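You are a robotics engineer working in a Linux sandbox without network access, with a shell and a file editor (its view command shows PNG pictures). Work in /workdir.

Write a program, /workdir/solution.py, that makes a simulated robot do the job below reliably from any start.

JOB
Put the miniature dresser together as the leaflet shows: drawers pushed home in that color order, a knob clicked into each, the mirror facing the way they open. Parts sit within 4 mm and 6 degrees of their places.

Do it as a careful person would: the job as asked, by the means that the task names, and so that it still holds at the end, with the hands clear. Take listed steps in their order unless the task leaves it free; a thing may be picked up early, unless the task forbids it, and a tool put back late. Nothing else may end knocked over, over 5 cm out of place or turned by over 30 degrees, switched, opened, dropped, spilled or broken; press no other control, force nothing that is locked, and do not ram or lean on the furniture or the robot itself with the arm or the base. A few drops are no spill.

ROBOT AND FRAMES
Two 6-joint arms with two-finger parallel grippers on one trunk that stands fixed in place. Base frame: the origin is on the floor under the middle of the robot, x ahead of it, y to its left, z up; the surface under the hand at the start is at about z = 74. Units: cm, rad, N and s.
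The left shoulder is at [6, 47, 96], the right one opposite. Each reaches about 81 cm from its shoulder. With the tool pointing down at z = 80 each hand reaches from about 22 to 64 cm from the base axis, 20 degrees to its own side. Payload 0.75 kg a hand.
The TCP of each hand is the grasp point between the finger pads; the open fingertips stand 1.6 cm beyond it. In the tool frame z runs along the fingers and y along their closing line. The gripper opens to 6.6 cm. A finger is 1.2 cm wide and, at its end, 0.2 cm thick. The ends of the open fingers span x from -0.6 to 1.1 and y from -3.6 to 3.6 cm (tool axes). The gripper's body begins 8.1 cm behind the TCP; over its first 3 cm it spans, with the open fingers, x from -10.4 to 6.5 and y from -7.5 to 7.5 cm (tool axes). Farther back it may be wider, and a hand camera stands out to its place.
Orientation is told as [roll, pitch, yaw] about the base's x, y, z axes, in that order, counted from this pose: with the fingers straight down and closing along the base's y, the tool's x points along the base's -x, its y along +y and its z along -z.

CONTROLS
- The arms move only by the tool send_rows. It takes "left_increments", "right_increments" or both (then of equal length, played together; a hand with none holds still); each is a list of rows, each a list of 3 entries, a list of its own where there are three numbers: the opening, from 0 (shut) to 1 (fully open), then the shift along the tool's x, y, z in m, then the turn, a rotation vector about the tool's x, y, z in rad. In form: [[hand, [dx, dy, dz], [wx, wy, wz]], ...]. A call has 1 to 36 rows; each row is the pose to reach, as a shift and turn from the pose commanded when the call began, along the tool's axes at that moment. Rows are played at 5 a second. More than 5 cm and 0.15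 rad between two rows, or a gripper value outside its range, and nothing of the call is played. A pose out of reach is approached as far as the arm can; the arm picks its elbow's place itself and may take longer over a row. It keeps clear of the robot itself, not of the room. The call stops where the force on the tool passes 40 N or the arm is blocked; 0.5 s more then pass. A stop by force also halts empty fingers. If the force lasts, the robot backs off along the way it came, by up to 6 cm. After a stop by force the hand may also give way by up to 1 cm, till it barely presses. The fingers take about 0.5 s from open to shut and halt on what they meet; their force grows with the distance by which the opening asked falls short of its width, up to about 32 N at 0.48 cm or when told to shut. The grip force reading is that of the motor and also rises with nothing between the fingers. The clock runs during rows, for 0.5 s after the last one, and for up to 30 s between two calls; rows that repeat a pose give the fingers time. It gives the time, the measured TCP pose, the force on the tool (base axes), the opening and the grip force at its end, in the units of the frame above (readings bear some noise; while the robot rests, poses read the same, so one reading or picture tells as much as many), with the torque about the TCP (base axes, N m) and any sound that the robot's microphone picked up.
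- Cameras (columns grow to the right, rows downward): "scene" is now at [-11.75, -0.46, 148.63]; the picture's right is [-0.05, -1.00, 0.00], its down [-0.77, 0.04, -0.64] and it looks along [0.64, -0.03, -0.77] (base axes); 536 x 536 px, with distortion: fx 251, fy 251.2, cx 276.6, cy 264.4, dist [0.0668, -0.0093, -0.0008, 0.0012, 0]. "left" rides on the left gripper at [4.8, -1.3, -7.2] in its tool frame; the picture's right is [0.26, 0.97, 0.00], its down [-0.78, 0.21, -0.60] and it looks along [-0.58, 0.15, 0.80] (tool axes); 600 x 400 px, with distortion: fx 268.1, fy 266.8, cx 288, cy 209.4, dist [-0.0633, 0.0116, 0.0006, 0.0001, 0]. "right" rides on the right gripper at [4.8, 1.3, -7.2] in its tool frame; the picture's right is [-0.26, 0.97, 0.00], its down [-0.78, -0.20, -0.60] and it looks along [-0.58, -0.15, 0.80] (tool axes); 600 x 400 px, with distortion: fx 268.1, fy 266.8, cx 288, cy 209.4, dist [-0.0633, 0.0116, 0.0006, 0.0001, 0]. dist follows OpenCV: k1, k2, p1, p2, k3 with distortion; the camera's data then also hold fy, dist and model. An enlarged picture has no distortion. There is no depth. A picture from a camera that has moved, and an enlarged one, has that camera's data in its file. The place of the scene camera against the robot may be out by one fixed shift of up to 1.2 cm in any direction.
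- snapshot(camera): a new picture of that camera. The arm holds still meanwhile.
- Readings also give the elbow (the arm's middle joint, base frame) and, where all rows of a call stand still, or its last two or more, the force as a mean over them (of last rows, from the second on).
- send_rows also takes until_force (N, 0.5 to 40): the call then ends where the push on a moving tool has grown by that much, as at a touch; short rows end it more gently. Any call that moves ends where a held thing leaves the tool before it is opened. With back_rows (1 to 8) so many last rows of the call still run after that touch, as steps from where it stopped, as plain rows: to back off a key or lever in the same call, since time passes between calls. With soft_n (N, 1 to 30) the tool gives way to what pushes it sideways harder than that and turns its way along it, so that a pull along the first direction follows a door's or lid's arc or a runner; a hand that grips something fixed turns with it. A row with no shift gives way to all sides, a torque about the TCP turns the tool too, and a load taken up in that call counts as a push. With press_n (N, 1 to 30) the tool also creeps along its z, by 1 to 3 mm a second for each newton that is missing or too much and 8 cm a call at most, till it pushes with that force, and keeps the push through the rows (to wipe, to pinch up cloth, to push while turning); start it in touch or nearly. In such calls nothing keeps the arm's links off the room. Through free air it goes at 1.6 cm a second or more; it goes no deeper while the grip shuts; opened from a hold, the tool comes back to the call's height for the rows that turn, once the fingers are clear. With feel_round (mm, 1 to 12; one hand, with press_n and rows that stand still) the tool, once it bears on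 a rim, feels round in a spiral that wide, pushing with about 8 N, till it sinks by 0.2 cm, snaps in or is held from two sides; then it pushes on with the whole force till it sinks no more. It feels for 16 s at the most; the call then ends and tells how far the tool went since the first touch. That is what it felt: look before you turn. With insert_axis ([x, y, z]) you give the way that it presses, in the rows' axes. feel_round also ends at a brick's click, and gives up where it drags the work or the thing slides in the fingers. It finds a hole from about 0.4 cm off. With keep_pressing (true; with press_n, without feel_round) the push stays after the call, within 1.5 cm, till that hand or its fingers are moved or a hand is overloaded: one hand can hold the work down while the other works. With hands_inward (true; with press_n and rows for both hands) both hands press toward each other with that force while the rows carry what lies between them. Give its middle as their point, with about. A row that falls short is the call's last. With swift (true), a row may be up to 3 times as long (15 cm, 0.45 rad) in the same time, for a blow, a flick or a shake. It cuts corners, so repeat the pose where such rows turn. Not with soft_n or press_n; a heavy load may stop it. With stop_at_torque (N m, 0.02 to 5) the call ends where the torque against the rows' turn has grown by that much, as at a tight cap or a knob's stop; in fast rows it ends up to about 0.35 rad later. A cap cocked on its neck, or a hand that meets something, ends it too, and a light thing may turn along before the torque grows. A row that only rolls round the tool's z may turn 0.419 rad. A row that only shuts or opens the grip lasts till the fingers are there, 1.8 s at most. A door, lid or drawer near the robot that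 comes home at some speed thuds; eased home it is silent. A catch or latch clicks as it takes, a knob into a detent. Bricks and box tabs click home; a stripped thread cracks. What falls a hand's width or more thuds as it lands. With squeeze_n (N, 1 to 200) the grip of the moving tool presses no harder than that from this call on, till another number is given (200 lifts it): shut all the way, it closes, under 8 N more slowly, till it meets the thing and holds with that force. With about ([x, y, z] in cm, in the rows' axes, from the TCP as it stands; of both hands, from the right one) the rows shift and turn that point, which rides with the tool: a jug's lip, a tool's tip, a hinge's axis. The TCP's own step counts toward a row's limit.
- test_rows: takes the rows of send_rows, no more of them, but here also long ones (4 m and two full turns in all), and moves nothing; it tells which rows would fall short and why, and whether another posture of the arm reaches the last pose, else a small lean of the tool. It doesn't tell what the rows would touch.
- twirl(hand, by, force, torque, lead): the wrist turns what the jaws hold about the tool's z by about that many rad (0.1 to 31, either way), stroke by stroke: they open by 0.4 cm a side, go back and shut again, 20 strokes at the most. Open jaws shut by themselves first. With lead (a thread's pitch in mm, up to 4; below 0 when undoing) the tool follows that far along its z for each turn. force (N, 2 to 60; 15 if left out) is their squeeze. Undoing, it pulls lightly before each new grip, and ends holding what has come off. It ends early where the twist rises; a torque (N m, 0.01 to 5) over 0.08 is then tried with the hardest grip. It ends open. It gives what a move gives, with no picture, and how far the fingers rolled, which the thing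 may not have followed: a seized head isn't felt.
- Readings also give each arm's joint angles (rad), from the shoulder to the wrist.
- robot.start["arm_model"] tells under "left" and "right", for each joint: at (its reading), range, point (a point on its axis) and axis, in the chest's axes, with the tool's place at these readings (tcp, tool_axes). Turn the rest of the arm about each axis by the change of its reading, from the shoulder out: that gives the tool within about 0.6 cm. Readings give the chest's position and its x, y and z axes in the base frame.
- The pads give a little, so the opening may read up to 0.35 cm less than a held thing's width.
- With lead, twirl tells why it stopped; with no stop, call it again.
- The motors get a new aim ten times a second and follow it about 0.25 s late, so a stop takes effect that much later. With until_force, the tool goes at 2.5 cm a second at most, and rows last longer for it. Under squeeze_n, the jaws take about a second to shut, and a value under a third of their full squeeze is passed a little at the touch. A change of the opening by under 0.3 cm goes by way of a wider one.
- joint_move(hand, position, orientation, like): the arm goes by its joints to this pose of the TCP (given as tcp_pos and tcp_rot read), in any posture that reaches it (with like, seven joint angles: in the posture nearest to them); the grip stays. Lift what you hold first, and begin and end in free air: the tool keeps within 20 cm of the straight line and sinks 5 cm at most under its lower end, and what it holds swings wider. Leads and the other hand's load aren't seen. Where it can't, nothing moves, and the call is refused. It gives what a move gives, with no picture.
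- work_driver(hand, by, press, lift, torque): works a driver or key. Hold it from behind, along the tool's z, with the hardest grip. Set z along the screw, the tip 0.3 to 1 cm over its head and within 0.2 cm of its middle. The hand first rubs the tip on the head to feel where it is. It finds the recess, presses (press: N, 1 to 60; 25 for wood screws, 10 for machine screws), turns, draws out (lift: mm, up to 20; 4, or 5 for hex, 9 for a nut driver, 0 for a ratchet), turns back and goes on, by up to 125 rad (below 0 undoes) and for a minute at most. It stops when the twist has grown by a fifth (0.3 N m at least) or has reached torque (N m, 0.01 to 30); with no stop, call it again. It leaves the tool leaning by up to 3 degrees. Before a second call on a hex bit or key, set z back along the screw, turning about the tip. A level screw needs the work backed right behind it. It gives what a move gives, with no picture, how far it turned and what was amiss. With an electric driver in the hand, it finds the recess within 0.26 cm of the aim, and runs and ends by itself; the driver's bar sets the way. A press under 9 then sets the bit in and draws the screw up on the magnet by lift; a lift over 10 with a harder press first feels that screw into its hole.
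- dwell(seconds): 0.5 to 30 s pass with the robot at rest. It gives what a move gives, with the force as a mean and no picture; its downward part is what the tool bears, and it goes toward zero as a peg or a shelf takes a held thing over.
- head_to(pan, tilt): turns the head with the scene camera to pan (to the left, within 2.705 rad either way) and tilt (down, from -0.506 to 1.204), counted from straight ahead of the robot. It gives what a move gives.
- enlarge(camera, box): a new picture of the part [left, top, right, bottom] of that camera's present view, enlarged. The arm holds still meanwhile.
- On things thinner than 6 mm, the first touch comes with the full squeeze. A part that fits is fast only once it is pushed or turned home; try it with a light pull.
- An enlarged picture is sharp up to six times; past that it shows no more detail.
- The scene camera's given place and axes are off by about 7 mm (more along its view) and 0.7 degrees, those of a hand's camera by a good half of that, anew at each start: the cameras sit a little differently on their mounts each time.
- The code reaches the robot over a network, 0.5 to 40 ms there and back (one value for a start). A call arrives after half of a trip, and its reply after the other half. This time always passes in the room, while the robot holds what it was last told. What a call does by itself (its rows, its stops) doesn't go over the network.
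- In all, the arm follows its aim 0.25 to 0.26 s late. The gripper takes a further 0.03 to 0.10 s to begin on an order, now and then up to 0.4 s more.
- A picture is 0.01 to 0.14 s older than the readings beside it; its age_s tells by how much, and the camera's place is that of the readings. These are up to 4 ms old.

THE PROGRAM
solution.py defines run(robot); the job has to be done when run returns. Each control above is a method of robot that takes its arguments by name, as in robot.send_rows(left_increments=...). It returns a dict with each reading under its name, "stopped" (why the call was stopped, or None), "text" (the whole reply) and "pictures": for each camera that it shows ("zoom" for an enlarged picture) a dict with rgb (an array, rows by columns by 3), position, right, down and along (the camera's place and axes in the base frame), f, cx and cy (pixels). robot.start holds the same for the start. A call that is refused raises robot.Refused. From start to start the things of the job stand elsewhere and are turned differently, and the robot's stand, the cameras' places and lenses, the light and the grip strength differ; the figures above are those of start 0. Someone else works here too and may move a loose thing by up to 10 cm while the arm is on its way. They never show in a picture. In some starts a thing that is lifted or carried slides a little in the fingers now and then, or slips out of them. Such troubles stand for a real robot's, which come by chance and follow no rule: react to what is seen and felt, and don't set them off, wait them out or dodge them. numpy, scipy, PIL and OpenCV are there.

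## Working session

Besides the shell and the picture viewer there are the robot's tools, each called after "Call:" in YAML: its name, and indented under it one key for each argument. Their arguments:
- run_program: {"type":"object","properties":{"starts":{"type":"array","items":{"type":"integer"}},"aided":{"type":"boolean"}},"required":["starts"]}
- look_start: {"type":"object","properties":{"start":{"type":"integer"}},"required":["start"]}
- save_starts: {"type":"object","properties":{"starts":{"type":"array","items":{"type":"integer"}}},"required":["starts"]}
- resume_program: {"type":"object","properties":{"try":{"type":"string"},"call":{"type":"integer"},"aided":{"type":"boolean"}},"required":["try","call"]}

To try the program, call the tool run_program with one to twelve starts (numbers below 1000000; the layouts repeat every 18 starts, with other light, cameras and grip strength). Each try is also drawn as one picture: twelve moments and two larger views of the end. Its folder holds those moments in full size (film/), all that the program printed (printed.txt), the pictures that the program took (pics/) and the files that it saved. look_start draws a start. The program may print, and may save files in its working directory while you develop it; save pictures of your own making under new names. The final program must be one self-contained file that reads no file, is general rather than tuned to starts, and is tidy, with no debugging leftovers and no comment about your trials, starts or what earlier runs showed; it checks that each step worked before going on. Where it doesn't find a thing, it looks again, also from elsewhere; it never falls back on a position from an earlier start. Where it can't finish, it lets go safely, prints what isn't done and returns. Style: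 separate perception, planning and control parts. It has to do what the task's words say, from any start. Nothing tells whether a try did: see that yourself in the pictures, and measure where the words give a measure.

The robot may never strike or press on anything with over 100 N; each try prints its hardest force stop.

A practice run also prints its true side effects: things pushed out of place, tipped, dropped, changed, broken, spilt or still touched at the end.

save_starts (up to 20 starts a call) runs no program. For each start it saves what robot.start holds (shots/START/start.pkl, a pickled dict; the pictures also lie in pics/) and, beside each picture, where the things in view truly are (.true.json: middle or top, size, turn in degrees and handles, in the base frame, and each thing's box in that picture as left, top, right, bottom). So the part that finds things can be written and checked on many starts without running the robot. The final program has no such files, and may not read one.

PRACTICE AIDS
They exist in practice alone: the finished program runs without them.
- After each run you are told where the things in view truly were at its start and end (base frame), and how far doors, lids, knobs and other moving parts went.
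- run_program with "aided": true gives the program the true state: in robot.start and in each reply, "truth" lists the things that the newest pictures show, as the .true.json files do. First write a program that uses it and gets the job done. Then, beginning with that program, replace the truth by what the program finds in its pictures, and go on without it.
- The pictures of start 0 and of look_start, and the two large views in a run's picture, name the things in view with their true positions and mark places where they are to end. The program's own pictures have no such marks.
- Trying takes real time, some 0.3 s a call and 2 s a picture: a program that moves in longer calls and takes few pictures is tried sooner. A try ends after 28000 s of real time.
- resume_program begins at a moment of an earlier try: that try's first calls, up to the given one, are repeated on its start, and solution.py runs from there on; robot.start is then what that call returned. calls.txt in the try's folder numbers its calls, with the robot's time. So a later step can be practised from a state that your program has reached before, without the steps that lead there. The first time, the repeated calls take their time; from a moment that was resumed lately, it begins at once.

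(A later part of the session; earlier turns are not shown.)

```bash
cd /workdir && cat src/f_control.py src/h_job.py
```

```text
# ======================================================================================
# Control: the arms and the cameras
# ======================================================================================

class Setback(Exception):
    """A step did not go as planned; the scene has to be looked at anew."""


class Calibration(Kinematics):
    """Where the hand truly is for given joint readings, learnt from its camera by a Kalman filter.

    The state holds the joints' offsets, a shift of the shoulder, an offset at the fingertips and a
    local error, which fades as the arm moves on.
    """

    JOINTS, BASE, TIP, LOCAL = slice(0, 6), slice(6, 9), slice(9, 15), slice(15, 21)
    SPREAD = np.r_[0.02, 0.02, 0.02, 0.045, 0.045, 0.045, 1.0, 1.0, 0.4, [0.12] * 3, [0.008] * 3, [0.14] * 3, [0.006] * 3]

    def __init__(self, side, chest):
        super().__init__(side, chest)
        self.state, self.doubt = np.zeros(21), np.diag(self.SPREAD ** 2)

    def corrections(self):
        tip, local = self.state[self.TIP], self.state[self.LOCAL]
        return pose(turn(tip[3:]), tip[:3]), turn(local[3:]), local[:3] + self.state[self.BASE]

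    def links(self, q):
        elbow, wrist, tool, axes = super().links(q + self.state[self.JOINTS])
        tip, rotation, step = self.corrections()
        tool = tool @ tip
        tool[..., :3, :3], tool[..., :3, 3] = rotation @ tool[..., :3, :3], tool[..., :3, 3] + step
        return elbow + step, wrist + step, tool, axes

    def solve(self, tool):
        tip, rotation, step = self.corrections()
        tool = np.array(tool, float)
        tool[..., :3, :3], tool[..., :3, 3] = rotation.T @ tool[..., :3, :3], tool[..., :3, 3] - step
        q = super().solve(tool @ inverse(tip))[0] - self.state[self.JOINTS]
        return q, ((q > JOINT_LOW) & (q < JOINT_HIGH)).all(-1)

    def slopes(self, q):
        return np.hstack([self.jacobian(q), np.eye(6, 3), np.kron(np.eye(2), self.tool(q)[:3, :3]), np.eye(6)])

    def covariance(self, q):
        slopes = self.slopes(q)
        return slopes @ self.doubt @ slopes.T

    def drift(self, travel):
        """The joints have moved by so much (rad)."""
        kept = np.ones(21)
        kept[self.LOCAL] = math.exp(-travel / 0.8)
        self.state, self.doubt = self.state * kept, self.doubt * np.outer(kept, kept) + np.diag(self.SPREAD ** 2 * (1 - kept ** 2))

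    def loosen(self, factor):
        """Something, such as a load, may have bent the arm by this many times the local error."""
        self.doubt[self.LOCAL, self.LOCAL] += np.diag((factor * self.SPREAD[self.LOCAL]) ** 2)

    def observe(self, q, tool, covariance):
        """Take over a fit that began from this filter's own pose and covariance."""
        expected = self.covariance(q)
        gain = self.doubt @ self.slopes(q).T @ np.linalg.inv(expected)
        self.state = self.state + gain @ difference(tool, self.tool(q))
        self.state[self.LOCAL] += difference(tool, self.tool(q))
        self.doubt = self.doubt - gain @ (expected - covariance) @ gain.T


class Servos:
    """How far each joint stays behind its aim, from weight and friction; refined after every free move."""

    # Per joint (mrad): friction, friction per N m, sag per N m, offset.
    PRIOR = np.array([(4.5, 0, 0, 0), (6, 1.5, -2.7, 0), (5, 1.0, -2.7, 0), (5, 0, -9, 0), (3.5, 0, -6, 0), (6, 0, 0, 0)], float)
    SPREAD = np.array([(1.5, 0, 0, 1), (2, 0.6, 0.6, 2), (2, 0.6, 0.6, 2), (2, 2, 3, 1), (1.5, 1, 2, 1), (2, 0, 0, 1)], float)

    def __init__(self, motors):
        self.motors, self.load = motors, 0.0
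        self.values, self.doubts = self.PRIOR.copy(), np.array([np.diag(spread ** 2) for spread in self.SPREAD])

    def features(self, q, ways):
        elbow, wrist, tool, axes = self.motors.links(q)
        shoulder = self.motors.shoulder
        pivots, torques = np.array([shoulder, shoulder, elbow, wrist, wrist, wrist]), np.zeros(6)
        for mass, centre, joints in ((0.8, 0.2 * shoulder + 0.8 * elbow, 2), (0.7, (elbow + wrist) / 2, 3),
                                     (0.9, wrist + 9 * tool[:3, 2], 5), (self.load, tool[:3, 3], 5)):
            torques[:joints] += (axes * np.cross(centre - pivots, -0.098 * mass * Z)).sum(1)[:joints]
        return np.c_[ways, ways * np.abs(torques), torques, np.ones(6)]

    def lag(self, q, ways):
        return (self.features(q, ways) * self.values).sum(1) / 1000

    def learn(self, q, ways, lags, joints):
        features = self.features(q, ways)
        for j in np.flatnonzero(joints):
            miss, pull = 1000 * lags[j] - features[j] @ self.values[j], self.doubts[j] @ features[j]
            if abs(miss) < 12:
                gain = pull / (features[j] @ pull + 1.5 ** 2)
                self.values[j] += gain * miss
                self.doubts[j] += np.diag(self.SPREAD[j] ** 2) * 0.003 - np.outer(gain, pull)


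class Arm:
    """One arm. It is told true tool poses or joint postures, and keeps frames of its parts up to date."""

    OPEN = 6.6

    def __init__(self, robot, side):
        self.robot, self.side = robot, side
        chest = robot.start["chest position"]
        self.motors, self.model = Kinematics(side, chest), Calibration(side, chest)
        self.servos = Servos(self.motors)
        self.hand = Frame(np.eye(4), None, PALM)
        self.fingers = {way: Frame(np.eye(4), self.hand, shape) for way, shape in FINGERS.items()}
        self.limbs = [Frame(np.eye(4), None, LIMB) for _ in range(2)]
        self.q = self.motors.from_reading(robot.start[side + "_joint angles"])
        self.read(robot.start)
        self.mount = inverse(self.motors.tool(self.q)) @ camera_pose(robot.start["pictures"][side])
        self.camera = Frame(self.mount, self.hand, LENS)
        self.bodies = [self.hand, self.camera, *self.fingers.values(), *self.limbs]
        self.aim, self.ways, self.opening = self.q.copy(), np.zeros(6), self.OPEN
        self.palette = self.held = self.grip = self.pinched = None

    @property
    def tool(self):
        return self.hand.world

    def read(self, reply):
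        """Take the posture from the tool pose as read, which is finer than the joint angles as read."""
        self.reply, self.width = reply, reply[self.side + "_gripper_width"]
        rotation = Rotation.from_euler("xyz", reply[self.side + "_tcp_rot"]).as_matrix() @ TOOL_DOWN
        q, coarse = self.motors.solve(pose(rotation, reply[self.side + "_tcp_pos"]))[0], self.motors.from_reading(reply[self.side + "_joint angles"])
        q = q if np.abs(q - coarse).max() < 0.02 else coarse
        self.model.drift(norm((q - self.q) * (1, 1, 1, 0.6, 0.6, 0.6)))
        self.q = q
        self.place_frames()

    def place_frames(self):
        elbow, wrist, self.hand.local, _ = self.model.links(self.q)
        for way, finger in self.fingers.items():
            finger.local = shift(y=way * self.width / 2)
        for limb, start, end in zip(self.limbs, (self.model.shoulder, elbow), (elbow, wrist)):
            limb.local = frame(end - start, (0.01, 0.02, 1), start)

    def balls(self):
        centres, radii = arm_balls(self.model, self.q, hand_balls(self.width))
        chosen = (radii > 0) | (np.arange(len(radii)) % 10 == 4) | (np.arange(len(radii)) % 10 == 9)
        return centres[chosen], np.maximum(radii[chosen], 1.2)

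    def synchronise(self):
        """Make the pose that rows count from a known one."""
        tool = self.motors.tool(self.aim)
        orientation = Rotation.from_matrix(tool[:3, :3] @ TOOL_DOWN).as_euler("xyz")
        self.read(self.robot.joint_move(hand=self.side, position=tool[:3, 3].tolist(), orientation=orientation.tolist(),
                                        like=self.motors.to_reading(self.aim).tolist()))

    def rows(self, aims):
        """Rows through these aims, with more put in where two lie too far apart; and the aims of all rows."""
        back, rows, reached = inverse(self.motors.tool(self.aim)), [], [self.aim]
        for aim in aims:
            distance, angle = gap(self.motors.tool(aim), self.motors.tool(reached[-1]))
            reached += list(np.linspace(reached[-1], aim, int(max(distance / 4.6, angle / 0.14)) + 2)[1:])
        for tool in back @ self.motors.tool(np.array(reached[1:])):
            rows.append([min(1.0, self.opening / self.OPEN), (tool[:3, 3] / 100).tolist(), turn_vector(tool).tolist()])
        return rows, reached[1:]

    def play(self, aims, **options):
        """Send the motors through these aims. Gives the reason if the robot stopped on the way."""
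        while len(aims):
            rows, aims = self.rows(aims)
            reply = self.robot.send_rows(**{self.side + "_increments": rows[:36]}, **options)
            self.aim, aims = aims[:36][-1], aims[36:]
            self.read(reply)
            if reply["stopped"]:
                self.aim, self.ways = self.q.copy(), np.zeros(6)
                return reply["stopped"]
        return None

    def aims_for(self, postures):
        """Aims that lead the joints through these postures in spite of their lag."""
        aims, last = [], self.q.copy()
        for q in postures:
            moving = np.abs(q - last) > 6e-4
            self.ways, last = np.where(moving, np.sign(q - last), self.ways), np.where(moving, q, last)
            aims.append(q + self.servos.lag(q, self.ways))
        return aims

    def follow(self, postures, free=True, **options):
        """Move through the postures. In free air a stop is a setback, and the servos' lag is learnt."""
        postures = np.vstack([self.q, postures])
        aims = self.aims_for(postures[1:])
        stopped = self.play(aims + aims[-1:], **options)
        if stopped and free:
            raise Setback(f"the {self.side} arm stopped: {stopped}")
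        if free:
            lately = postures[-1] - postures[max(0, len(postures) - 4)]
            self.servos.learn(self.q, self.ways, self.aim - self.q, lately * self.ways > 0.008)
        return stopped

    def through(self, tools, **options):
        postures, reached = self.model.solve(np.array(tools))
        if not reached.all() or np.abs(np.diff(np.vstack([self.q, postures]), axis=0)).max() > 0.8:
            raise Setback(f"the {self.side} arm cannot reach a pose")
        return self.follow(postures, **options)

    def straight(self, tool, step=2.0, **options):
        return self.through(line(self.tool, tool, step, 0.05 * step), **options)

    def nudge(self, tool, point, weights):
        """A small move toward a tool pose, by those joints that can be trusted most to make it.

        The weights (6 x 6) tell how much an error of the given point, and of the angles, matters.
        """
        lever = np.eye(6)
        lever[:3, 3:] = -skew(point - self.tool[:3, 3])
        slopes, error = weights @ lever @ self.model.jacobian(self.q), weights @ lever @ difference(tool, self.tool)
        best = (norm(error) ** 2, np.zeros(6))
        for joints in itertools.product((False, True), repeat=6):
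            columns = slopes * joints
            step = np.linalg.solve(columns.T @ columns + np.eye(6) * 0.3, columns.T @ error)
            slop = np.where(step * self.ways > 0, 0.0008, 0.0025) * np.linalg.norm(columns, axis=0)
            best = min(best, (norm(slopes @ step - error) ** 2 + norm(slop) ** 2, step), key=lambda entry: entry[0])
        step = best[1]
        if step.any():
            ways = np.where(step != 0, np.sign(step), self.ways)
            onward = self.aim + step + self.servos.lag(self.q + step, ways) - self.servos.lag(self.q, ways)
            aim = np.where(ways == self.ways, onward, self.q + step + self.servos.lag(self.q + step, ways))
            self.ways = ways
            self.play([aim, aim])
        return bool(step.any())

    def home_in(self, tool, point=None, weights=None, tolerance=0.06, tries=4):
        """Nudge till the readings show the tool at this pose."""
        weights = np.diag([1, 1, 1, 4, 4, 4.0]) if weights is None else weights
        riding = np.zeros(3) if point is None else apply(inverse(self.tool), point)
        for _ in range(tries):
            error = np.r_[apply(tool, riding) - apply(self.tool, riding), difference(tool, self.tool)[3:]]
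            if norm(weights @ error) < tolerance or not self.nudge(tool, apply(self.tool, riding), weights):
                break

    def set_fingers(self, opening, squeeze=200):
        """Open or shut the fingers and wait till they rest."""
        self.opening = opening
        for _ in range(3):
            before = self.width
            self.play([self.aim], squeeze_n=squeeze)
            if abs(self.width - before) < 0.1 or abs(self.width - opening) < 0.15:
                break


def camera_pose(picture):
    return pose(Rotation.from_matrix(np.c_[picture["right"], picture["down"], picture["along"]]).as_matrix(), picture["position"])


class Eyes:
    """Takes pictures, and brings the scene and the arms' calibration into line with them."""

    HEAD = (0.0, 0.9)
    FIELD = np.array([(x, y, TABLE) for x in (20, 62) for y in (-46, 46)] + [(56, 0, TABLE + 24), (15, 0, TABLE)], float)

    def __init__(self, robot, scene, arms):
        self.robot, self.scene, self.arms = robot, scene, arms
        self.robot_bodies = [body for arm in arms for body in arm.bodies]
        self.lenses = dict(robot.start["pictures"])
        self.camera = self.palette = None

    def scenery(self):
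        return self.scene.known + self.robot_bodies

    def box(self, name, camera, points, margin):
        """The corners of these points' patch in a camera's plain picture."""
        lens, local = self.lenses[name], apply(inverse(camera.world), points)
        plane = local[:, :2] / np.maximum(local[:, 2:], 1)
        radial = np.minimum((plane ** 2).sum(1, keepdims=True), 1.5)
        pixels = plane * (1 + lens["dist"][0] * radial + lens["dist"][1] * radial ** 2) * lens["f"] + (lens["cx"], lens["cy"])
        return pixels.min(0) - margin, pixels.max(0) + margin

    def enlarged(self, name, low, high, most=6.0):
        size = np.array(self.lenses[name]["rgb"].shape[1::-1])
        half = size / 2 * np.clip(((high - low) / size).max(), 1 / most, 1)
        middle = np.clip((low + high) / 2, half, size - half)
        return self.robot.enlarge(camera=name, box=[int(v) for v in np.rint(np.r_[middle - half, middle + half])])["pictures"]["zoom"]

    def face_bench(self):
        self.robot.head_to(pan=self.HEAD[0], tilt=self.HEAD[1])
        self.robot.dwell(seconds=0.6)
        self.camera = Frame(camera_pose(self.robot.snapshot(camera="scene")["pictures"]["scene"]))

    def panorama(self):
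        low, high = self.box("scene", self.camera, self.FIELD, 4)
        side = high[1] - low[1]
        lefts = np.linspace(low[0], high[0] - side, math.ceil((high[0] - low[0]) / (0.96 * side)))
        view = View(stitch([self.enlarged("scene", np.array([left, low[1]]), np.array([left + side, high[1]])) for left in lefts]), self.camera)
        if self.palette is None:
            spots = np.stack(np.meshgrid(np.arange(25, 50), np.arange(-35, 36), [TABLE]), -1).reshape(-1, 1, 3)
            self.palette = Palette.of_bench(view.sample(view.project(spots)[0])[:, 0])
        view.palette = self.palette
        return view

    def close_up(self, points):
        return View(self.enlarged("scene", *self.box("scene", self.camera, points, 5)), self.camera, self.palette)

    def hand_view(self, arm, points=None):
        if points is None:
            picture = self.robot.snapshot(camera=arm.side)["pictures"][arm.side]
        else:
            picture = self.enlarged(arm.side, *self.box(arm.side, arm.camera, points, 25), most=2.5)
        view = View(picture, arm.camera)
        grid = pixel_grid((8, 8), view.size - 8, 16).reshape(-1, 2)
        bench = (cast(arm.camera.world[:3, 3], view.rays(grid), self.scenery())[2] == BENCH) & (self.scene.room_at(view.on_level(grid, TABLE)) > 1.5)
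        palette = Palette.of_bench(view.sample(grid[bench, None])[:, 0]) if bench.sum() > 60 else None
        arm.palette = view.palette = palette or arm.palette
        return view

    def survey(self):
        """Look over the whole bench with the scene camera."""
        scene, view = self.scene, self.panorama()
        if scene.rack in scene.known:
            scene.check(view, self.robot_bodies)
            scene.search(view, self.robot_bodies, unusual=True)
        elif scene.find_rack(view, self.robot_bodies):
            scene.search(view, self.robot_bodies)
            scene.adjust(view, self.robot_bodies)
            for rider in (scene.mirror, *scene.shelves):
                rider.attach(None)
        scene.map_bench(view, self.robot_bodies)

    def find_fingers(self, arm):
        """Measure where the hand's camera sits from how it sees the fingers."""
        view = self.hand_view(arm)
        fingers = list(arm.fingers.values())
        freedom = Freedom(arm.camera, (0.2, 0.2, 0.35), 0.35, arm.camera.world, arm.camera.world[:3, 3])
        fit = Fit([view], fingers, [freedom], fingers).restart(8, (20, 10, 6))
        if fit.match()[0] < 0.5:
            fit.set(0 * fit.values)

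    def look(self, arm, freedoms=(), close=None, detail=None):
        """Fit the hand, and other free frames, to the hand's camera and perhaps to the scene camera's close-up.

        `close` and `detail` are the points that the scene camera and the hand's camera are to enlarge.
        """
        views = [self.hand_view(arm, detail)] + ([self.close_up(close)] if close is not None else [])
        for slack in (0.25, 4.0):
            arm.model.loosen(slack)
            hand = Freedom(arm.hand, covariance=arm.model.covariance(arm.q), pivot=arm.tool[:3, 3])
            fit = Fit(views, self.scene.anchors(), [hand, *freedoms], self.scenery()).solve()
            if fit.match(view=views[0])[0] > 0.55:
                arm.model.observe(arm.q, arm.tool, hand.root @ fit.covariance[:6, :6] @ hand.root.T)
                arm.place_frames()
                return fit
            fit.set(0 * fit.values)
        return None


# ======================================================================================
# The job
# ======================================================================================

class Job:
    """The steps of the leaflet. Each one starts from what the scene holds, so it can be begun again."""

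    def __init__(self, robot):
        self.worker = Worker(robot)
        self.scene, self.site = self.worker.scene, None

    def steps(self):
        return [("get ready", self.get_ready), ("clear the site", self.clear_site), ("lay the carcass down", self.lay_down),
                *((f"fit shelf {k + 1}", partial(self.fit_shelf, k)) for k in range(3)),
                ("stand the carcass up", self.stand_up), ("fit the top", self.fit_top),
                *((f"fit the {name} drawer", partial(self.fit_drawer, k)) for k, (name, _) in enumerate(COLOUR_ORDER)),
                *((f"fit the {name} drawer's knob", partial(self.fit_knob, k)) for k, (name, _) in enumerate(COLOUR_ORDER)),
                ("fit the mirror", self.fit_mirror)]

    def get_ready(self):
        worker = self.worker
        worker.get_ready()
        for arm in worker.arms:
            worker.calibrate(arm)
        self.site = Site.choose(self.scene, worker.arms)

    def clear_site(self):
        worker, scene = self.worker, self.scene
        while blockers := self.site.blockers(scene):
            part = max(blockers, key=lambda body: body.shape.radius)
            if part.shape is KNOB:
                goals = [Place(world, 3.0) for world in holder_places(scene.holder)
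                         if all(norm(knob.world[:2, 3] - world[:2, 3]) > 2 for knob in scene.knobs if knob in scene.known)]
                move = worker.fetch(part, goals)
                worker.carry(move.arm, move)
                worker.enter(move.arm, Seat(scene.holder, inverse(scene.holder.world) @ move.end, KNOB))
                worker.let_go(move.arm)
            else:
                worker.put(worker.fetch(part, free_places(scene, part, self.site)))
            worker.survey()

    def lay_down(self):
        carcass, site = self.scene.carcass, self.site
        stops = [Place(site.standing(along, yaw), 2.0) for along in (9, 14, 19) for yaw in np.radians(range(-150, 181, 30))]
        self.worker.put(self.worker.fetch(carcass, [Place(site.lying(carcass.shape), 2.0)], stops, 2.0))
        self.worker.survey()

    def fit_shelf(self, index):
        self.worker.fit(self.scene.shelves[index], self.scene.carcass, SHELF_SEATS[index])
        self.worker.survey()

    def places_for(self, worlds, stroke, part, seat):
        """Places for the carcass, each with what it will cost to fit the next part there."""
        costs = MovePlanner(self.scene, self.worker.arms, part).ease([Place(world @ seat, 3.0) for world in worlds])
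        return [Place(world, stroke, cost) for world, cost in zip(worlds, costs)]

    def stand_up(self):
        worker, scene = self.worker, self.scene
        worlds = [self.site.standing(along, yaw) for along in (12, 14, 16, 18) for yaw in np.radians(range(-20, 21, 10))]
        worker.put(worker.fetch(scene.carcass, self.places_for(worlds, 2.0, scene.top, TOP_SEAT), (), 2.0))
        worker.survey()

    def fit_top(self):
        scene = self.scene
        self.worker.fit(scene.top, scene.carcass, TOP_SEAT, free_places(scene, scene.top))
        self.worker.survey()

    def fit_drawer(self, index):
        worker, drawer = self.worker, self.scene.drawers[index]
        arm = worker.start_drawer(drawer, DRAWER_SEATS[index], free_places(self.scene, drawer))
        worker.push_drawer(arm, drawer, DRAWER_SEATS[index])
        worker.survey()

    def fit_knob(self, index):
        pass

    def fit_mirror(self):
        scene = self.scene
        self.worker.fit(scene.mirror, scene.carcass, MIRROR_SEAT)
        self.worker.survey()


def run(robot):
    job = Job(robot)
    for name, step in job.steps():
        step()
```

```bash
cd /workdir && python dev/sh.py 019_start1 2 1.0 271 278 281; cat dev/sh.py; ls runs/019_start1 runs/019_start1/*/ | head -60
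```

```text
# usage: sh.py RUN cols scale n1 n2 ...  -> v/a.png of logged overlays
import sys,glob,cv2,numpy as np
d=sorted(glob.glob('/workdir/runs/'+sys.argv[1]+'*'))[0]; cols=int(sys.argv[2]); sc=float(sys.argv[3]); ims=[]
for n in sys.argv[4:]:
    i=cv2.imread(glob.glob(f'{d}/?{int(n):04d}.jpg')[0]); cv2.putText(i,n,(5,22),0,.8,(0,255,255),2); ims.append(i)
H=max(i.shape[0] for i in ims); W=max(i.shape[1] for i in ims)
ims=[cv2.copyMakeBorder(i,0,H-i.shape[0],0,W-i.shape[1],0) for i in ims]
while len(ims)%cols: ims.append(np.zeros((H,W,3),np.uint8))
cv2.imwrite('/workdir/v/a.png',cv2.resize(np.vstack([np.hstack(ims[i:i+cols]) for i in range(0,len(ims),cols)]),None,fx=sc,fy=sc,interpolation=cv2.INTER_AREA))
runs/019_start1:
c08.pk
c99.pk
calls.txt
film
film.png
l0262.jpg
l0262.pk
l0271.jpg
l0271.pk
l0278.jpg
l0278.pk
l0281.jpg
l0281.pk
log.pkl
pics
printed.txt
solution.py
trace.txt

runs/019_start1/film/:
00_272s.png
01_287s.png
02_287s.png
03_309s.png
04_326s.png
05_344s.png
06_344s.png
07_363s.png
08_383s.png
09_409s.png
10_409s.png
11_418s.png

runs/019_start1/pics/:
300_zoom.json
300_zoom.png
302_left.json
302_left.png
311_left.json
311_left.png
312_zoom.json
312_zoom.png
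318_left.json
318_left.png
319_zoom.json
319_zoom.png
321_left.json
321_left.png
322_zoom.json
322_zoom.png
```

View /workdir/v/a.png

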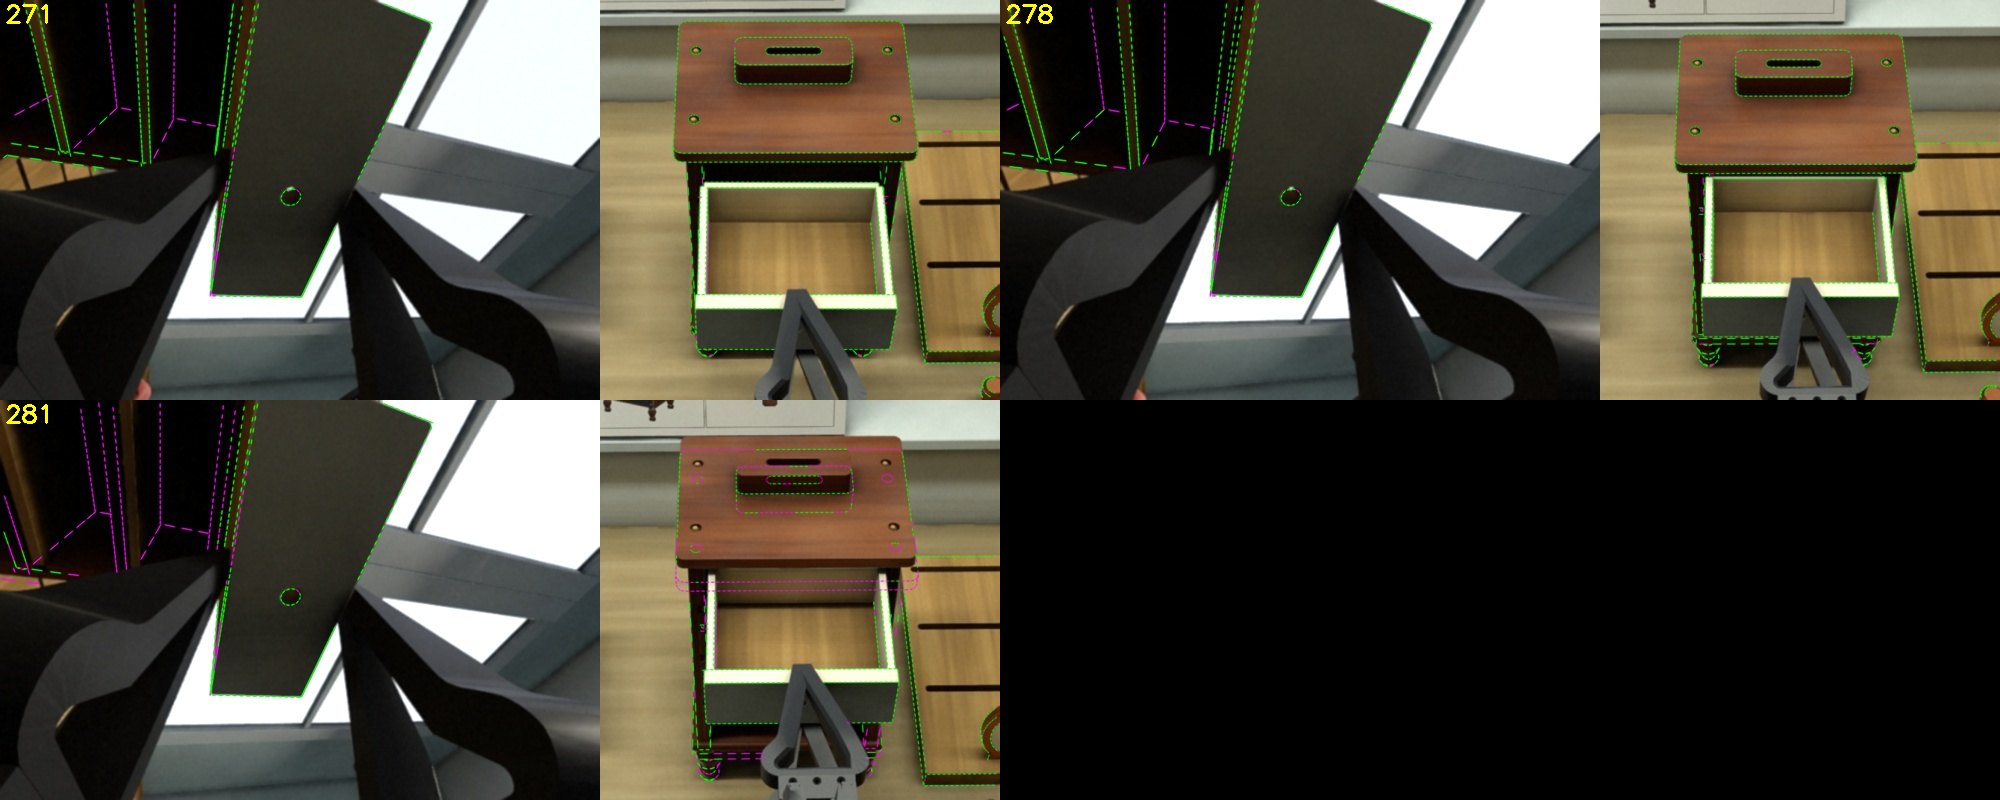

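```bash
cd /workdir && cat src/b_shapes.py && cat dev/tail.py
```

```text
# ======================================================================================
# Shapes of the parts
# ======================================================================================

UNKNOWN, BENCH, MAHOGANY, OAK, COPPER, CREAM, GREEN, TEAL, BLUE, ROBOT, HOLE, GLASS, STEEL = range(13)


class Piece:
    """A convex solid swept between two outlines, with its face planes and its edges."""

    def __init__(self, lower, upper, material, round_sides=False, rims=(True, True)):
        lower, upper = np.asarray(lower, float), np.asarray(upper, float)
        self.material, self.points = material, np.vstack([lower, upper])
        self.centre = self.points.mean(0)
        self.radius = np.linalg.norm(self.points - self.centre, axis=1).max()
        after, above = np.roll(lower, -1, 0), np.roll(upper, -1, 0)
        cap = np.cross(lower - lower.mean(0), after - lower.mean(0)).sum(0)
        normals = unit(np.vstack([np.cross(above - lower, upper - after), cap, cap]))
        anchors = np.vstack([(lower + after + upper + above) / 4, lower.mean(0), upper.mean(0)])
        normals *= np.sign(((anchors - self.centre) * normals).sum(1))[:, None]
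        self.normals, self.offsets = normals, (normals * anchors).sum(1)
        sides, count = normals[:-2], len(lower)
        before = np.roll(sides, 1, 0)
        smooth = (sides * before).sum(1) > (0.0 if round_sides else 0.85)
        edges = [(lower, upper, sides, before, smooth)]
        for ring, following, normal, sharp in ((lower, after, normals[-2], rims[0]), (upper, above, normals[-1], rims[1])):
            if sharp:
                edges.append((ring, following, sides, np.tile(normal, (count, 1)), np.zeros(count, bool)))
        self.edges = [np.concatenate(column) for column in zip(*edges)]


def prism(outline, axis, low, high, material, **options):
    """An outline in the two other axes (in rising order), drawn out along an axis."""
    outline = np.asarray(outline, float)
    return Piece(np.insert(outline, axis, low, 1), np.insert(outline, axis, high, 1), material, **options)


def block(xs, ys, zs, material):
    return prism([(xs[0], ys[0]), (xs[1], ys[0]), (xs[1], ys[1]), (xs[0], ys[1])], 2, zs[0], zs[1], material)


def ellipse(a, b, centre=(0, 0), count=16):
    angles = (np.arange(count) + 0.5) * 2 * np.pi / count
    return np.c_[np.cos(angles) * a, np.sin(angles) * b] + centre


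def rounded(half_x, half_y, radius, centre=(0, 0), steps=3):
    corners = [(1, 1), (-1, 1), (-1, -1), (1, -1)]
    return np.array([(sx * (half_x - radius) + radius * math.cos(a), sy * (half_y - radius) + radius * math.sin(a))
                     for k, (sx, sy) in enumerate(corners)
                     for a in (k + np.arange(steps + 1) / steps) * np.pi / 2]) + centre


def lathe(profile, material, centre=(0, 0), count=16):
    """A turned solid about a vertical axis; the profile lists (height, radius)."""
    rings = [np.insert(ellipse(r, r, centre, count), 2, z, 1) for z, r in profile]
    return [Piece(rings[k], rings[k + 1], material, round_sides=True)
            for k in range(len(rings) - 1) if profile[k + 1][0] > profile[k][0]]


def mark(outline, axis, level, outward, material=HOLE):
    """A hole or an inlay, drawn as a film on a face."""
    return prism(outline, axis, level - 0.01 * outward, level + 0.004 * outward, material, round_sides=True, rims=(False, True))


def balance(points, up):
    """The direction, near the given one, that points up when these points have come to rest on a level."""
    planes, centre = ConvexHull(points).equations, (points.min(0) + points.max(0)) / 2
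    for _ in range(2):
        up = -planes[(planes[:, :3] @ up / (planes[:, :3] @ centre + planes[:, 3])).argmax(), :3]
    return up


class Shape:
    """The pieces that a camera sees, and the boxes (low corner, high corner) that a hand must keep off.

    A stance is a way of resting on the bench: the shape's own direction that then points up, and the
    angle after which it looks the same again when it is turned on the spot. The usual stances come first.
    """

    def __init__(self, name, pieces, boxes=None, stances=(), usual=1, paints=None):
        self.name, self.pieces, self.usual = name, pieces, usual
        self.paints = paints or (pieces[0].material,)
        self.points = np.vstack([piece.points for piece in pieces])
        self.low, self.high = self.points.min(0), self.points.max(0)
        self.centre, self.radius = (self.low + self.high) / 2, norm(self.high - self.low) / 2
        self.hull = self.points[ConvexHull(self.points).vertices]
        self.stances = [(balance(self.hull, np.asarray(up, float)), period) for up, period in stances]
        self.boxes = np.array([(self.low, self.high)] if boxes is None else boxes, float)
        self.edges = [np.concatenate(column) for column in zip(*(piece.edges for piece in pieces))]


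# The carcass stands on its origin; x runs across it, y toward its back.
WALL_IN, WALL_OUT, FRONT, BACK, FLOOR, CROWN = 5.42, 6.3, -4.75, 4.27, 4.28, 22.58
GROOVES, GROOVE_WIDTH = (8.8, 13.5, 18.2), 0.62
BAYS = (6.27, 10.98, 15.68, 20.38)
DOWELS = [(x, y) for x in (-5.86, 5.86) for y in (-2.85, 2.85)]
DEPTH, DRAWER_PLAY = 8.9, 0.5
BOSS_Y, BOSS_TOP, PLATE = 1.15, 2.4, 0.79
PEG, TAB = 0.79, 1.2
COLOUR_ORDER = (("cream", CREAM), ("green", GREEN), ("teal", TEAL), ("blue", BLUE))


def carcass_shape():
    pieces = [prism(rounded(6.68, 5.08, 0.3, steps=1), 2, 3.56, FLOOR, MAHOGANY),
              block((-WALL_OUT, WALL_OUT), (BACK, BACK + 0.5), (FLOOR, CROWN), OAK)]
    cuts = [FLOOR] + [z + way * GROOVE_WIDTH / 2 for z in GROOVES for way in (-1, 1)] + [CROWN]
    leg = [(0, 0.6), (0.37, 0.75), (0.79, 0.5), (2.16, 0.91), (2.88, 0.63), (3.56, 0.89)]
    for side in (-1, 1):
        pieces.append(block((side * 5.83, side * WALL_OUT), (FRONT, BACK), (FLOOR, CROWN), MAHOGANY))
        pieces += [block((side * WALL_IN, side * 5.83), (FRONT, BACK), cuts[k:k + 2], MAHOGANY) for k in (0, 2, 4, 6)]
        for y in (-4.16, 4.16):
            pieces += lathe(leg, MAHOGANY, (side * 5.6, y), 10)
    for spot in DOWELS:
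        pieces += lathe([(CROWN, 0.31), (CROWN + 0.4, 0.31), (CROWN + 0.77, 0.14)], OAK, spot, 10)
    return Shape("carcass", pieces, [((-6.7, -5.1, 0), (6.7, 5.1, FLOOR)), ((-WALL_OUT, BACK, FLOOR), (WALL_OUT, BACK + 0.5, CROWN)),
                                     ((-WALL_OUT, FRONT, FLOOR), (-WALL_IN, BACK, CROWN + 0.5)),
                                     ((WALL_IN, FRONT, FLOOR), (WALL_OUT, BACK, CROWN + 0.5))],
                 stances=[(up, 360) for up in (Z, -Y, X, -X, Y)], paints=(MAHOGANY, OAK))


def drawer_shape(name, paint):
    """The origin is the middle of the front; the axes are those of the carcass."""
    pieces = [block((-5.3, 5.3), (0, 0.9), (-2, 2), paint), mark(ellipse(0.33, 0.33, count=12), 1, 0, -1),
              block((-5.2, 5.2), (0.9, 8.6), (-1.99, -1.59), OAK), block((-5, 5), (8.48, DEPTH), (-1.8, 1.69), paint)]
    pieces += [block((side * 5.2, side * 4.8), (0.9, 8.6), (-1.59, 1.7), paint) for side in (-1, 1)]
    boxes = [((-5.3, 0, -2), (5.3, 0.9, 2)), ((-5.2, 0, -2), (5.2, DEPTH, -1.6)), ((-5.2, 8.5, -2), (5.2, DEPTH, 1.7)),
             ((-5.2, 0, -2), (-4.8, DEPTH, 1.7)), ((4.8, 0, -2), (5.2, DEPTH, 1.7))]
    return Shape(name, pieces, boxes, stances=[(up, 360) for up in (-Y, Z, -Z, X, -X, Y)])


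def top_shape():
    pieces = [prism(rounded(7, 5.45, 0.5), 2, 0, PLATE, MAHOGANY),
              prism(rounded(3.48, 1.15, 0.45, (0, BOSS_Y)), 2, PLATE, BOSS_TOP, MAHOGANY),
              mark(rounded(1.67, 0.32, 0.3, (0, BOSS_Y)), 2, BOSS_TOP, 1)]
    pieces += [mark(ellipse(0.34, 0.34, spot, 12), 2, level, way) for spot in DOWELS for level, way in ((PLATE, 1), (0, -1))]
    return Shape("top", pieces, [((-7, -5.45, 0), (7, 5.45, PLATE)), ((-3.5, BOSS_Y - 1.15, PLATE), (3.5, BOSS_Y + 1.15, BOSS_TOP))],
                 stances=[(Z, 360), ((0, -0.3, -1), 360), (-Z, 360)])


def mirror_shape():
    """The origin is the end of the tab; the glass faces -y."""
    centre = (0, 4.63)
    return Shape("mirror", [prism(ellipse(2.9, 3.47, centre, 32), 1, -0.355, 0.355, COPPER),
                            mark(ellipse(2.29, 2.83, centre, 32), 1, -0.355, -1, GLASS),
                            block((-2, 2), (-0.355, 0.355), (TAB, 2.0), COPPER), block((-1.5, 1.5), (-0.2, 0.2), (0, TAB), COPPER)],
                 stances=[(-Y, 360), (Y, 360)], usual=2)


def knob_shape():
    """The origin is where the peg meets the flange."""
    return Shape("knob", lathe([(-PEG, 0.195), (0.1 - PEG, 0.297), (0, 0.297)], STEEL, count=12)
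                 + lathe([(0, 0.65), (0.2, 0.65), (0.41, 0.4), (0.71, 0.4), (0.91, 0.856), (1.72, 0.856), (1.97, 0.61)], COPPER, count=20),
                 stances=[(Z, 0), (-Z, 0), ((1, 0, -0.1), 360)], usual=3, paints=(COPPER,))


# Where the parts belong: in the carcass's frame, and for a knob in its drawer's.
SHELF_SEATS = [shift(0, BACK - DEPTH / 2, z) for z in GROOVES]
DRAWER_SEATS = [shift(0, BACK - DEPTH, z) for z in reversed(BAYS)]
TOP_SEAT, MIRROR_SEAT, KNOB_SEAT = shift(z=CROWN), shift(0, BOSS_Y, CROWN + BOSS_TOP - TAB), spin(X, np.pi / 2)

HOLDER_HOLES, HOLDER_HEIGHT = [(x, y) for x in (-2.5, 2.5) for y in (-2.5, 2.5)], 1.2
RACK_SLOTS, RACK_HEIGHT = (-8.88, -2.88, 3.12, 9.12), 1.6
SILL_BEHIND_RACK, SILL_HEIGHT = 14.6, 11.0

CARCASS, TOP, MIRROR, KNOB = carcass_shape(), top_shape(), mirror_shape(), knob_shape()
DRAWERS = [drawer_shape(name, paint) for name, paint in COLOUR_ORDER]
SHELF = Shape("shelf", [prism(rounded(5.75, DEPTH / 2, 0.23, steps=1), 2, -0.25, 0.25, OAK)], stances=[(Z, 180)])
RACK = Shape("rack", [block((-10.47, 10.47), (-6.6, 6.6), (0, RACK_HEIGHT), OAK)], stances=[(Z, 360)])
HOLDER = Shape("holder", [block((-4.19, 4.19), (-4.19, 4.19), (0, HOLDER_HEIGHT), OAK)]
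               + [mark(ellipse(0.34, 0.34, spot, 12), 2, HOLDER_HEIGHT, 1) for spot in HOLDER_HOLES], stances=[(Z, 90)])
WORKTOP = Shape("bench", [block((16, 70), (-90, 90), (-3, 0), BENCH)], [((16, -120, -10), (90, 120, 0))])
# The window sill has its origin on the bench under its lip; leaflets lean on it, left of the rack.
SILL = Shape("sill", [block((0, 16), (-100, 22), (SILL_HEIGHT - 1.2, SILL_HEIGHT), UNKNOWN)],
             [((0, -120, SILL_HEIGHT - 1.2), (30, 120, SILL_HEIGHT)), ((2, -120, 0), (30, 120, SILL_HEIGHT))])
LEAFLETS, LEAFLETS_ON_SILL = Shape("leaflets", [block((0, 15), (9.5, 120), (0, 30), UNKNOWN)]), shift(z=SILL_HEIGHT) @ spin(Y, 0.26)

# The hand, in the tool frame. A finger's sections are (z, lowest x, highest x, inner y, outer y).
FINGER_SECTIONS = np.array([(1.59, -0.18, 0.85, 0.0, 0.1), (-2.68, -1.65, 1.67, 0.4, 2.1), (-5.5, -2.65, 2.43, 0.68, 2.74), (-8.1, -2.2, 2.4, 0.7, 2.8)])
PINCH = np.array([0.33, 0.0, 1.6])


def finger_shape(side):
    rings = [[(a, side * i, z), (b, side * i, z), (b, side * o, z), (a, side * o, z)] for z, a, b, i, o in FINGER_SECTIONS]
    return Shape("finger", [Piece(rings[k], rings[k + 1], ROBOT) for k in range(len(rings) - 1)])


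FINGERS = {side: finger_shape(side) for side in (-1, 1)}
PALM = Shape("palm", [prism([(-1.8, -7.7), (1.8, -7.7), (3.2, 0), (1.8, 7.7), (-1.8, 7.7), (-3.2, 0)], 2, -11.2, -8.1, ROBOT),
                      block((-3, 3), (-3, 3), (-21, -11.2), ROBOT), block((-10.6, -3), (-2.6, 2.6), (-16, -10), ROBOT)])
LENS = Shape("lens", [block((-1.3, 1.3), (-1.3, 3.0), (-2.4, -0.3), ROBOT)])
LIMB = Shape("limb", [block((-3.5, 3.5), (-3.5, 3.5), (-3, 33), ROBOT)])


# ================= DEV TAIL =================
import pickle, io, time, base64, traceback, zlib
np.set_printoptions(precision=2, suppress=True, linewidth=170)
_G = globals()
_print = print
def print(*a, **k):
    with open('trace.txt', 'a') as f: _print(*a, file=f)
    if not str(a[0]).startswith('  ') and not (str(a[0]).startswith('== ') and DEV.get('quiet') and not str(a[0]).startswith('== end')): _print(*a)
def _ids():
    d = {}
    for k, v in _G.items():
        if isinstance(v, Shape) or (isinstance(v, type) and v.__module__ == Shape.__module__): d[id(v)] = k
    for i, v in enumerate(DRAWERS): d[id(v)] = 'DRAWERS[%d]' % i
    for i, v in FINGERS.items(): d[id(v)] = 'FINGERS[%d]' % i
    return d
def dumps(obj, pictures=False):
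    ids = _ids()
    class P(pickle.Pickler):
        def persistent_id(self, o):
            if isinstance(o, Proxy): return '_ROBOT'
            if not pictures and isinstance(o, np.ndarray) and o.ndim == 3 and o.dtype == np.uint8 and o.shape[0] > 100: return 'np.zeros(%s,np.uint8)' % (o.shape,)
            return ids.get(id(o))
    f = io.BytesIO(); P(f).dump(obj); return zlib.compress(f.getvalue(), 1)
def loads(b):
    class U(pickle.Unpickler):
        def persistent_load(self, k): return eval(k, _G)
    return U(io.BytesIO(zlib.decompress(b))).load()
_ROBOT = None
Scene.cluttered, Scene.clutter, Arm.grip = np.zeros(Scene.CELLS.shape[:2], bool), [], None
class Proxy:
    def __init__(s, robot, n=0):
        s.robot, s.n, s.start, s.Refused, s.t, s.truth, s.pics, s.log = robot, n, robot.start, robot.Refused, 0, None, 0, []
    def __getattr__(s, name):
        def call(**k):
            r = getattr(s.robot, name)(**k); s.n += 1; s.t = r.get('t', s.t); s.last = r
            if r.get('truth'): s.truth = r['truth']
            s.log.append((s.n, name, k, {a: b for a, b in r.items() if a not in ('pictures', 'arm_model')}))
            if r.get('stopped'): print('   #%d STOP %s' % (s.n, r['stopped']))
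            for l in r.get('text', '').split('\n'):
                if l and name not in ('enlarge', 'snapshot') and not l.startswith(('t:', 'left', 'right', 'chest', 'head', 'stopped', 'truth')): print('   #%d TEXT' % s.n, l[:200])
            return r
        return call
def draw(view, bodies, scenery, sc=1, gain=1.3):
    im = cv2.resize(np.clip(view.image[..., ::-1] * gain, 0, 255).astype(np.uint8), None, fx=sc, fy=sc, interpolation=cv2.INTER_CUBIC)
    for b in bodies:
        o = Outline(view, b, scenery)
        if not len(o.edge): continue
        o.measure(4); q = (np.minimum(o.strength / .5, 1) * np.exp(-.5 * (o.found / 1.2) ** 2)).max(1)
        for p, n, l, g in zip(o.pixels, o.across, o.length, q):
            t = n[::-1] * (1, -1) * l * .3; f = lambda v: tuple(int(x) for x in ((v + .5) * sc - .5) * 16)
            cv2.line(im, f(p - t), f(p + t), (0, 255, 0) if g > .45 else (255, 0, 255), 1, cv2.LINE_AA, 4)
    return im
def where(b):
    w = b.world
    return '%s %s z%s x%s' % (b.name, b.middle.round(1), w[:3, 2].round(2), w[:3, 0].round(2))
def wrap_method(cls, name, before=None, after=None):
    f = getattr(cls, name)
    def g(self, *a, **k):
        c = before(self, *a, **k) if before else None
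        r = f(self, *a, **k)
        if after: after(self, r, c, *a, **k)
        return r
    setattr(cls, name, g)
_RAW = []
def _view_after(self, r, c, picture, *a, **k): _RAW.append(picture)
wrap_method(View, '__init__', None, _view_after)
def _look_before(self, arm, freedoms=(), *a, **k):
    _RAW.clear(); return dumps((_JOB, arm, freedoms, a, k)), arm.tool.copy(), time.time(), [f.node.world for f in freedoms]
def _look_after(self, fit, c, arm, freedoms=(), *a, **k):
    n = _ROBOT.n; d = difference(arm.tool, c[1])
    s = '   #%d look %s %s hand %.2f %.1f' % (n, arm.side[0], 'FAIL' if fit is None else ' '.join('%.2f/%d' % fit.match(view=v) for v in fit.views), norm(d[:3]), np.degrees(norm(d[3:])))
    for f, w in zip(freedoms, c[3]):
        g = gap(f.node.local, f.prior); s += ' | %s q%.2f %.2f %.1f' % (f.node.name, (quality(fit, f.node) or -1) if fit and f.node.shape else 0, g[0], np.degrees(g[1]))
    print(s, ' %.1fs' % (time.time() - c[2]))
    raw = list(_RAW)
    open('l%04d.pk' % n, 'wb').write(pickle.dumps((c[0], [dict(p, rgb=cv2.imencode('.jpg', np.asarray(p['rgb']), [1, 97])[1]) for p in raw], _ROBOT.truth)))
    views = fit.views if fit else [View(p, cam) for p, cam in zip(raw, (arm.camera, self.camera))]
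    ims = [draw(v, self.scene.anchors(), self.scenery()) for v in views]
    cv2.imwrite('l%04d.jpg' % n, np.hstack([cv2.resize(i, (i.shape[1] * 400 // i.shape[0], 400), interpolation=cv2.INTER_AREA) for i in ims]))
wrap_method(Eyes, 'look', _look_before, _look_after)
_PANO = []
wrap_method(Eyes, 'panorama', None, lambda self, r, c: _PANO.append(r))
def _survey_before(self): _RAW.clear(); return dumps(_JOB), {b: b.world for b in self.scene.known}, time.time()
def _survey_after(self, r, c):
    n, S = _ROBOT.n, self.scene; v = _PANO.pop()
    open('s%04d.pk' % n, 'wb').write(pickle.dumps((c[0], [dict(p, rgb=cv2.imencode('.jpg', np.asarray(p['rgb']), [1, 97])[1]) for p in _RAW], _ROBOT.truth)))
    cv2.imwrite('s%04d.jpg' % n, draw(v, S.anchors(), self.scenery()))
    print('   #%d survey missing %s moved %s %.1fs' % (n, [p.name for p in S.parts if p not in S.known],
          [(p.name, round(norm(p.world[:3, 3] - c[1][p][:3, 3]), 1)) for p in S.loose() if p in c[1] and norm(p.world[:3, 3] - c[1][p][:3, 3]) > .4], time.time() - c[2]))
wrap_method(Eyes, 'survey', _survey_before, _survey_after)
def _plan_after(self, m, c, part, *a, **k):
    t = m.start @ m.grip.tool; e = m.end @ m.grip.tool
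    print('   plan %s %s last=%s from %s along %s to %s along %s cam %s %.1fs' % (part.name, m.arm.side, m.last, t[:3, 3].round(0), t[:3, 2], e[:3, 3].round(0), e[:3, 2], e[:3, 0], time.time() - c))
wrap_method(Worker, 'plan', lambda *a, **k: time.time(), _plan_after)
wrap_method(Arm, 'set_fingers', None, lambda self, r, c, *a, **k: print('   #%d fingers %s -> %.2f' % (_ROBOT.n, a, self.width)))
def _off(seat, part): return seat.offset(part) * [1, 1, 1, 57, 57, 57]
def _true(name): return [(t['centre'], t['yaw'], t['tilt']) for t in _ROBOT.truth or () if name in t['name']]
wrap_method(Worker, 'sight_seat', None, lambda self, r, c, arm, seat, *a, **k: print('        seen', _off(seat, arm.held)))
for _m in ('steer', 'guide'):
    wrap_method(Worker, _m, None, lambda self, r, c, arm, seat, *a, _m=_m, **k: print('   #%d %s' % (_ROBOT.n, _m), _off(seat, arm.held), arm.reply[arm.side + '_ft_force'], 'w%.2f' % arm.width))
_SERVO = []
wrap_method(Arm, 'play', lambda self, aims, **k: (self.q.copy(), self.aim.copy()), lambda self, r, c, aims, **k: _SERVO.append((_ROBOT.n, self.side, c[0], c[1], np.array(aims), self.q.copy(), self.servos.load, r, self.reply[self.side + '_ft_force'])))
def checkpoint(job, index):
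    open('c%02d.pk' % index, 'wb').write(pickle.dumps((_ROBOT.n, dumps(job))))
    pickle.dump((_SERVO, _ROBOT.log), open('log.pkl', 'wb'))
def run(robot):
    global _ROBOT, _JOB
    if DEV.get('state'):
        n, blob = pickle.loads(base64.b64decode(DEV['state'])); _ROBOT = Proxy(robot, n); _JOB = loads(blob)
    else:
        _ROBOT = Proxy(robot); _JOB = Job(_ROBOT)
    t0 = time.time()
    try:
        if 'experiment' in _G: return experiment(_JOB)
        for i, (name, step) in enumerate(_JOB.steps()):
            if DEV.get('first', 0) <= i < DEV.get('stop', 99):
                checkpoint(_JOB, i); print('== %d %s  #%d t=%.0f real=%.0f' % (i, name, _ROBOT.n, _ROBOT.t, time.time() - t0))
                _JOB.attempt(name, step) if hasattr(_JOB, 'attempt') else step()
                checkpoint(_JOB, i + 1)
    except Exception:
        print(traceback.format_exc(limit=-4)[-900:])
    finally:
        checkpoint(_JOB, 99); print('== end #%d t=%.0f real=%.0f' % (_ROBOT.n, _ROBOT.t, time.time() - t0))
```

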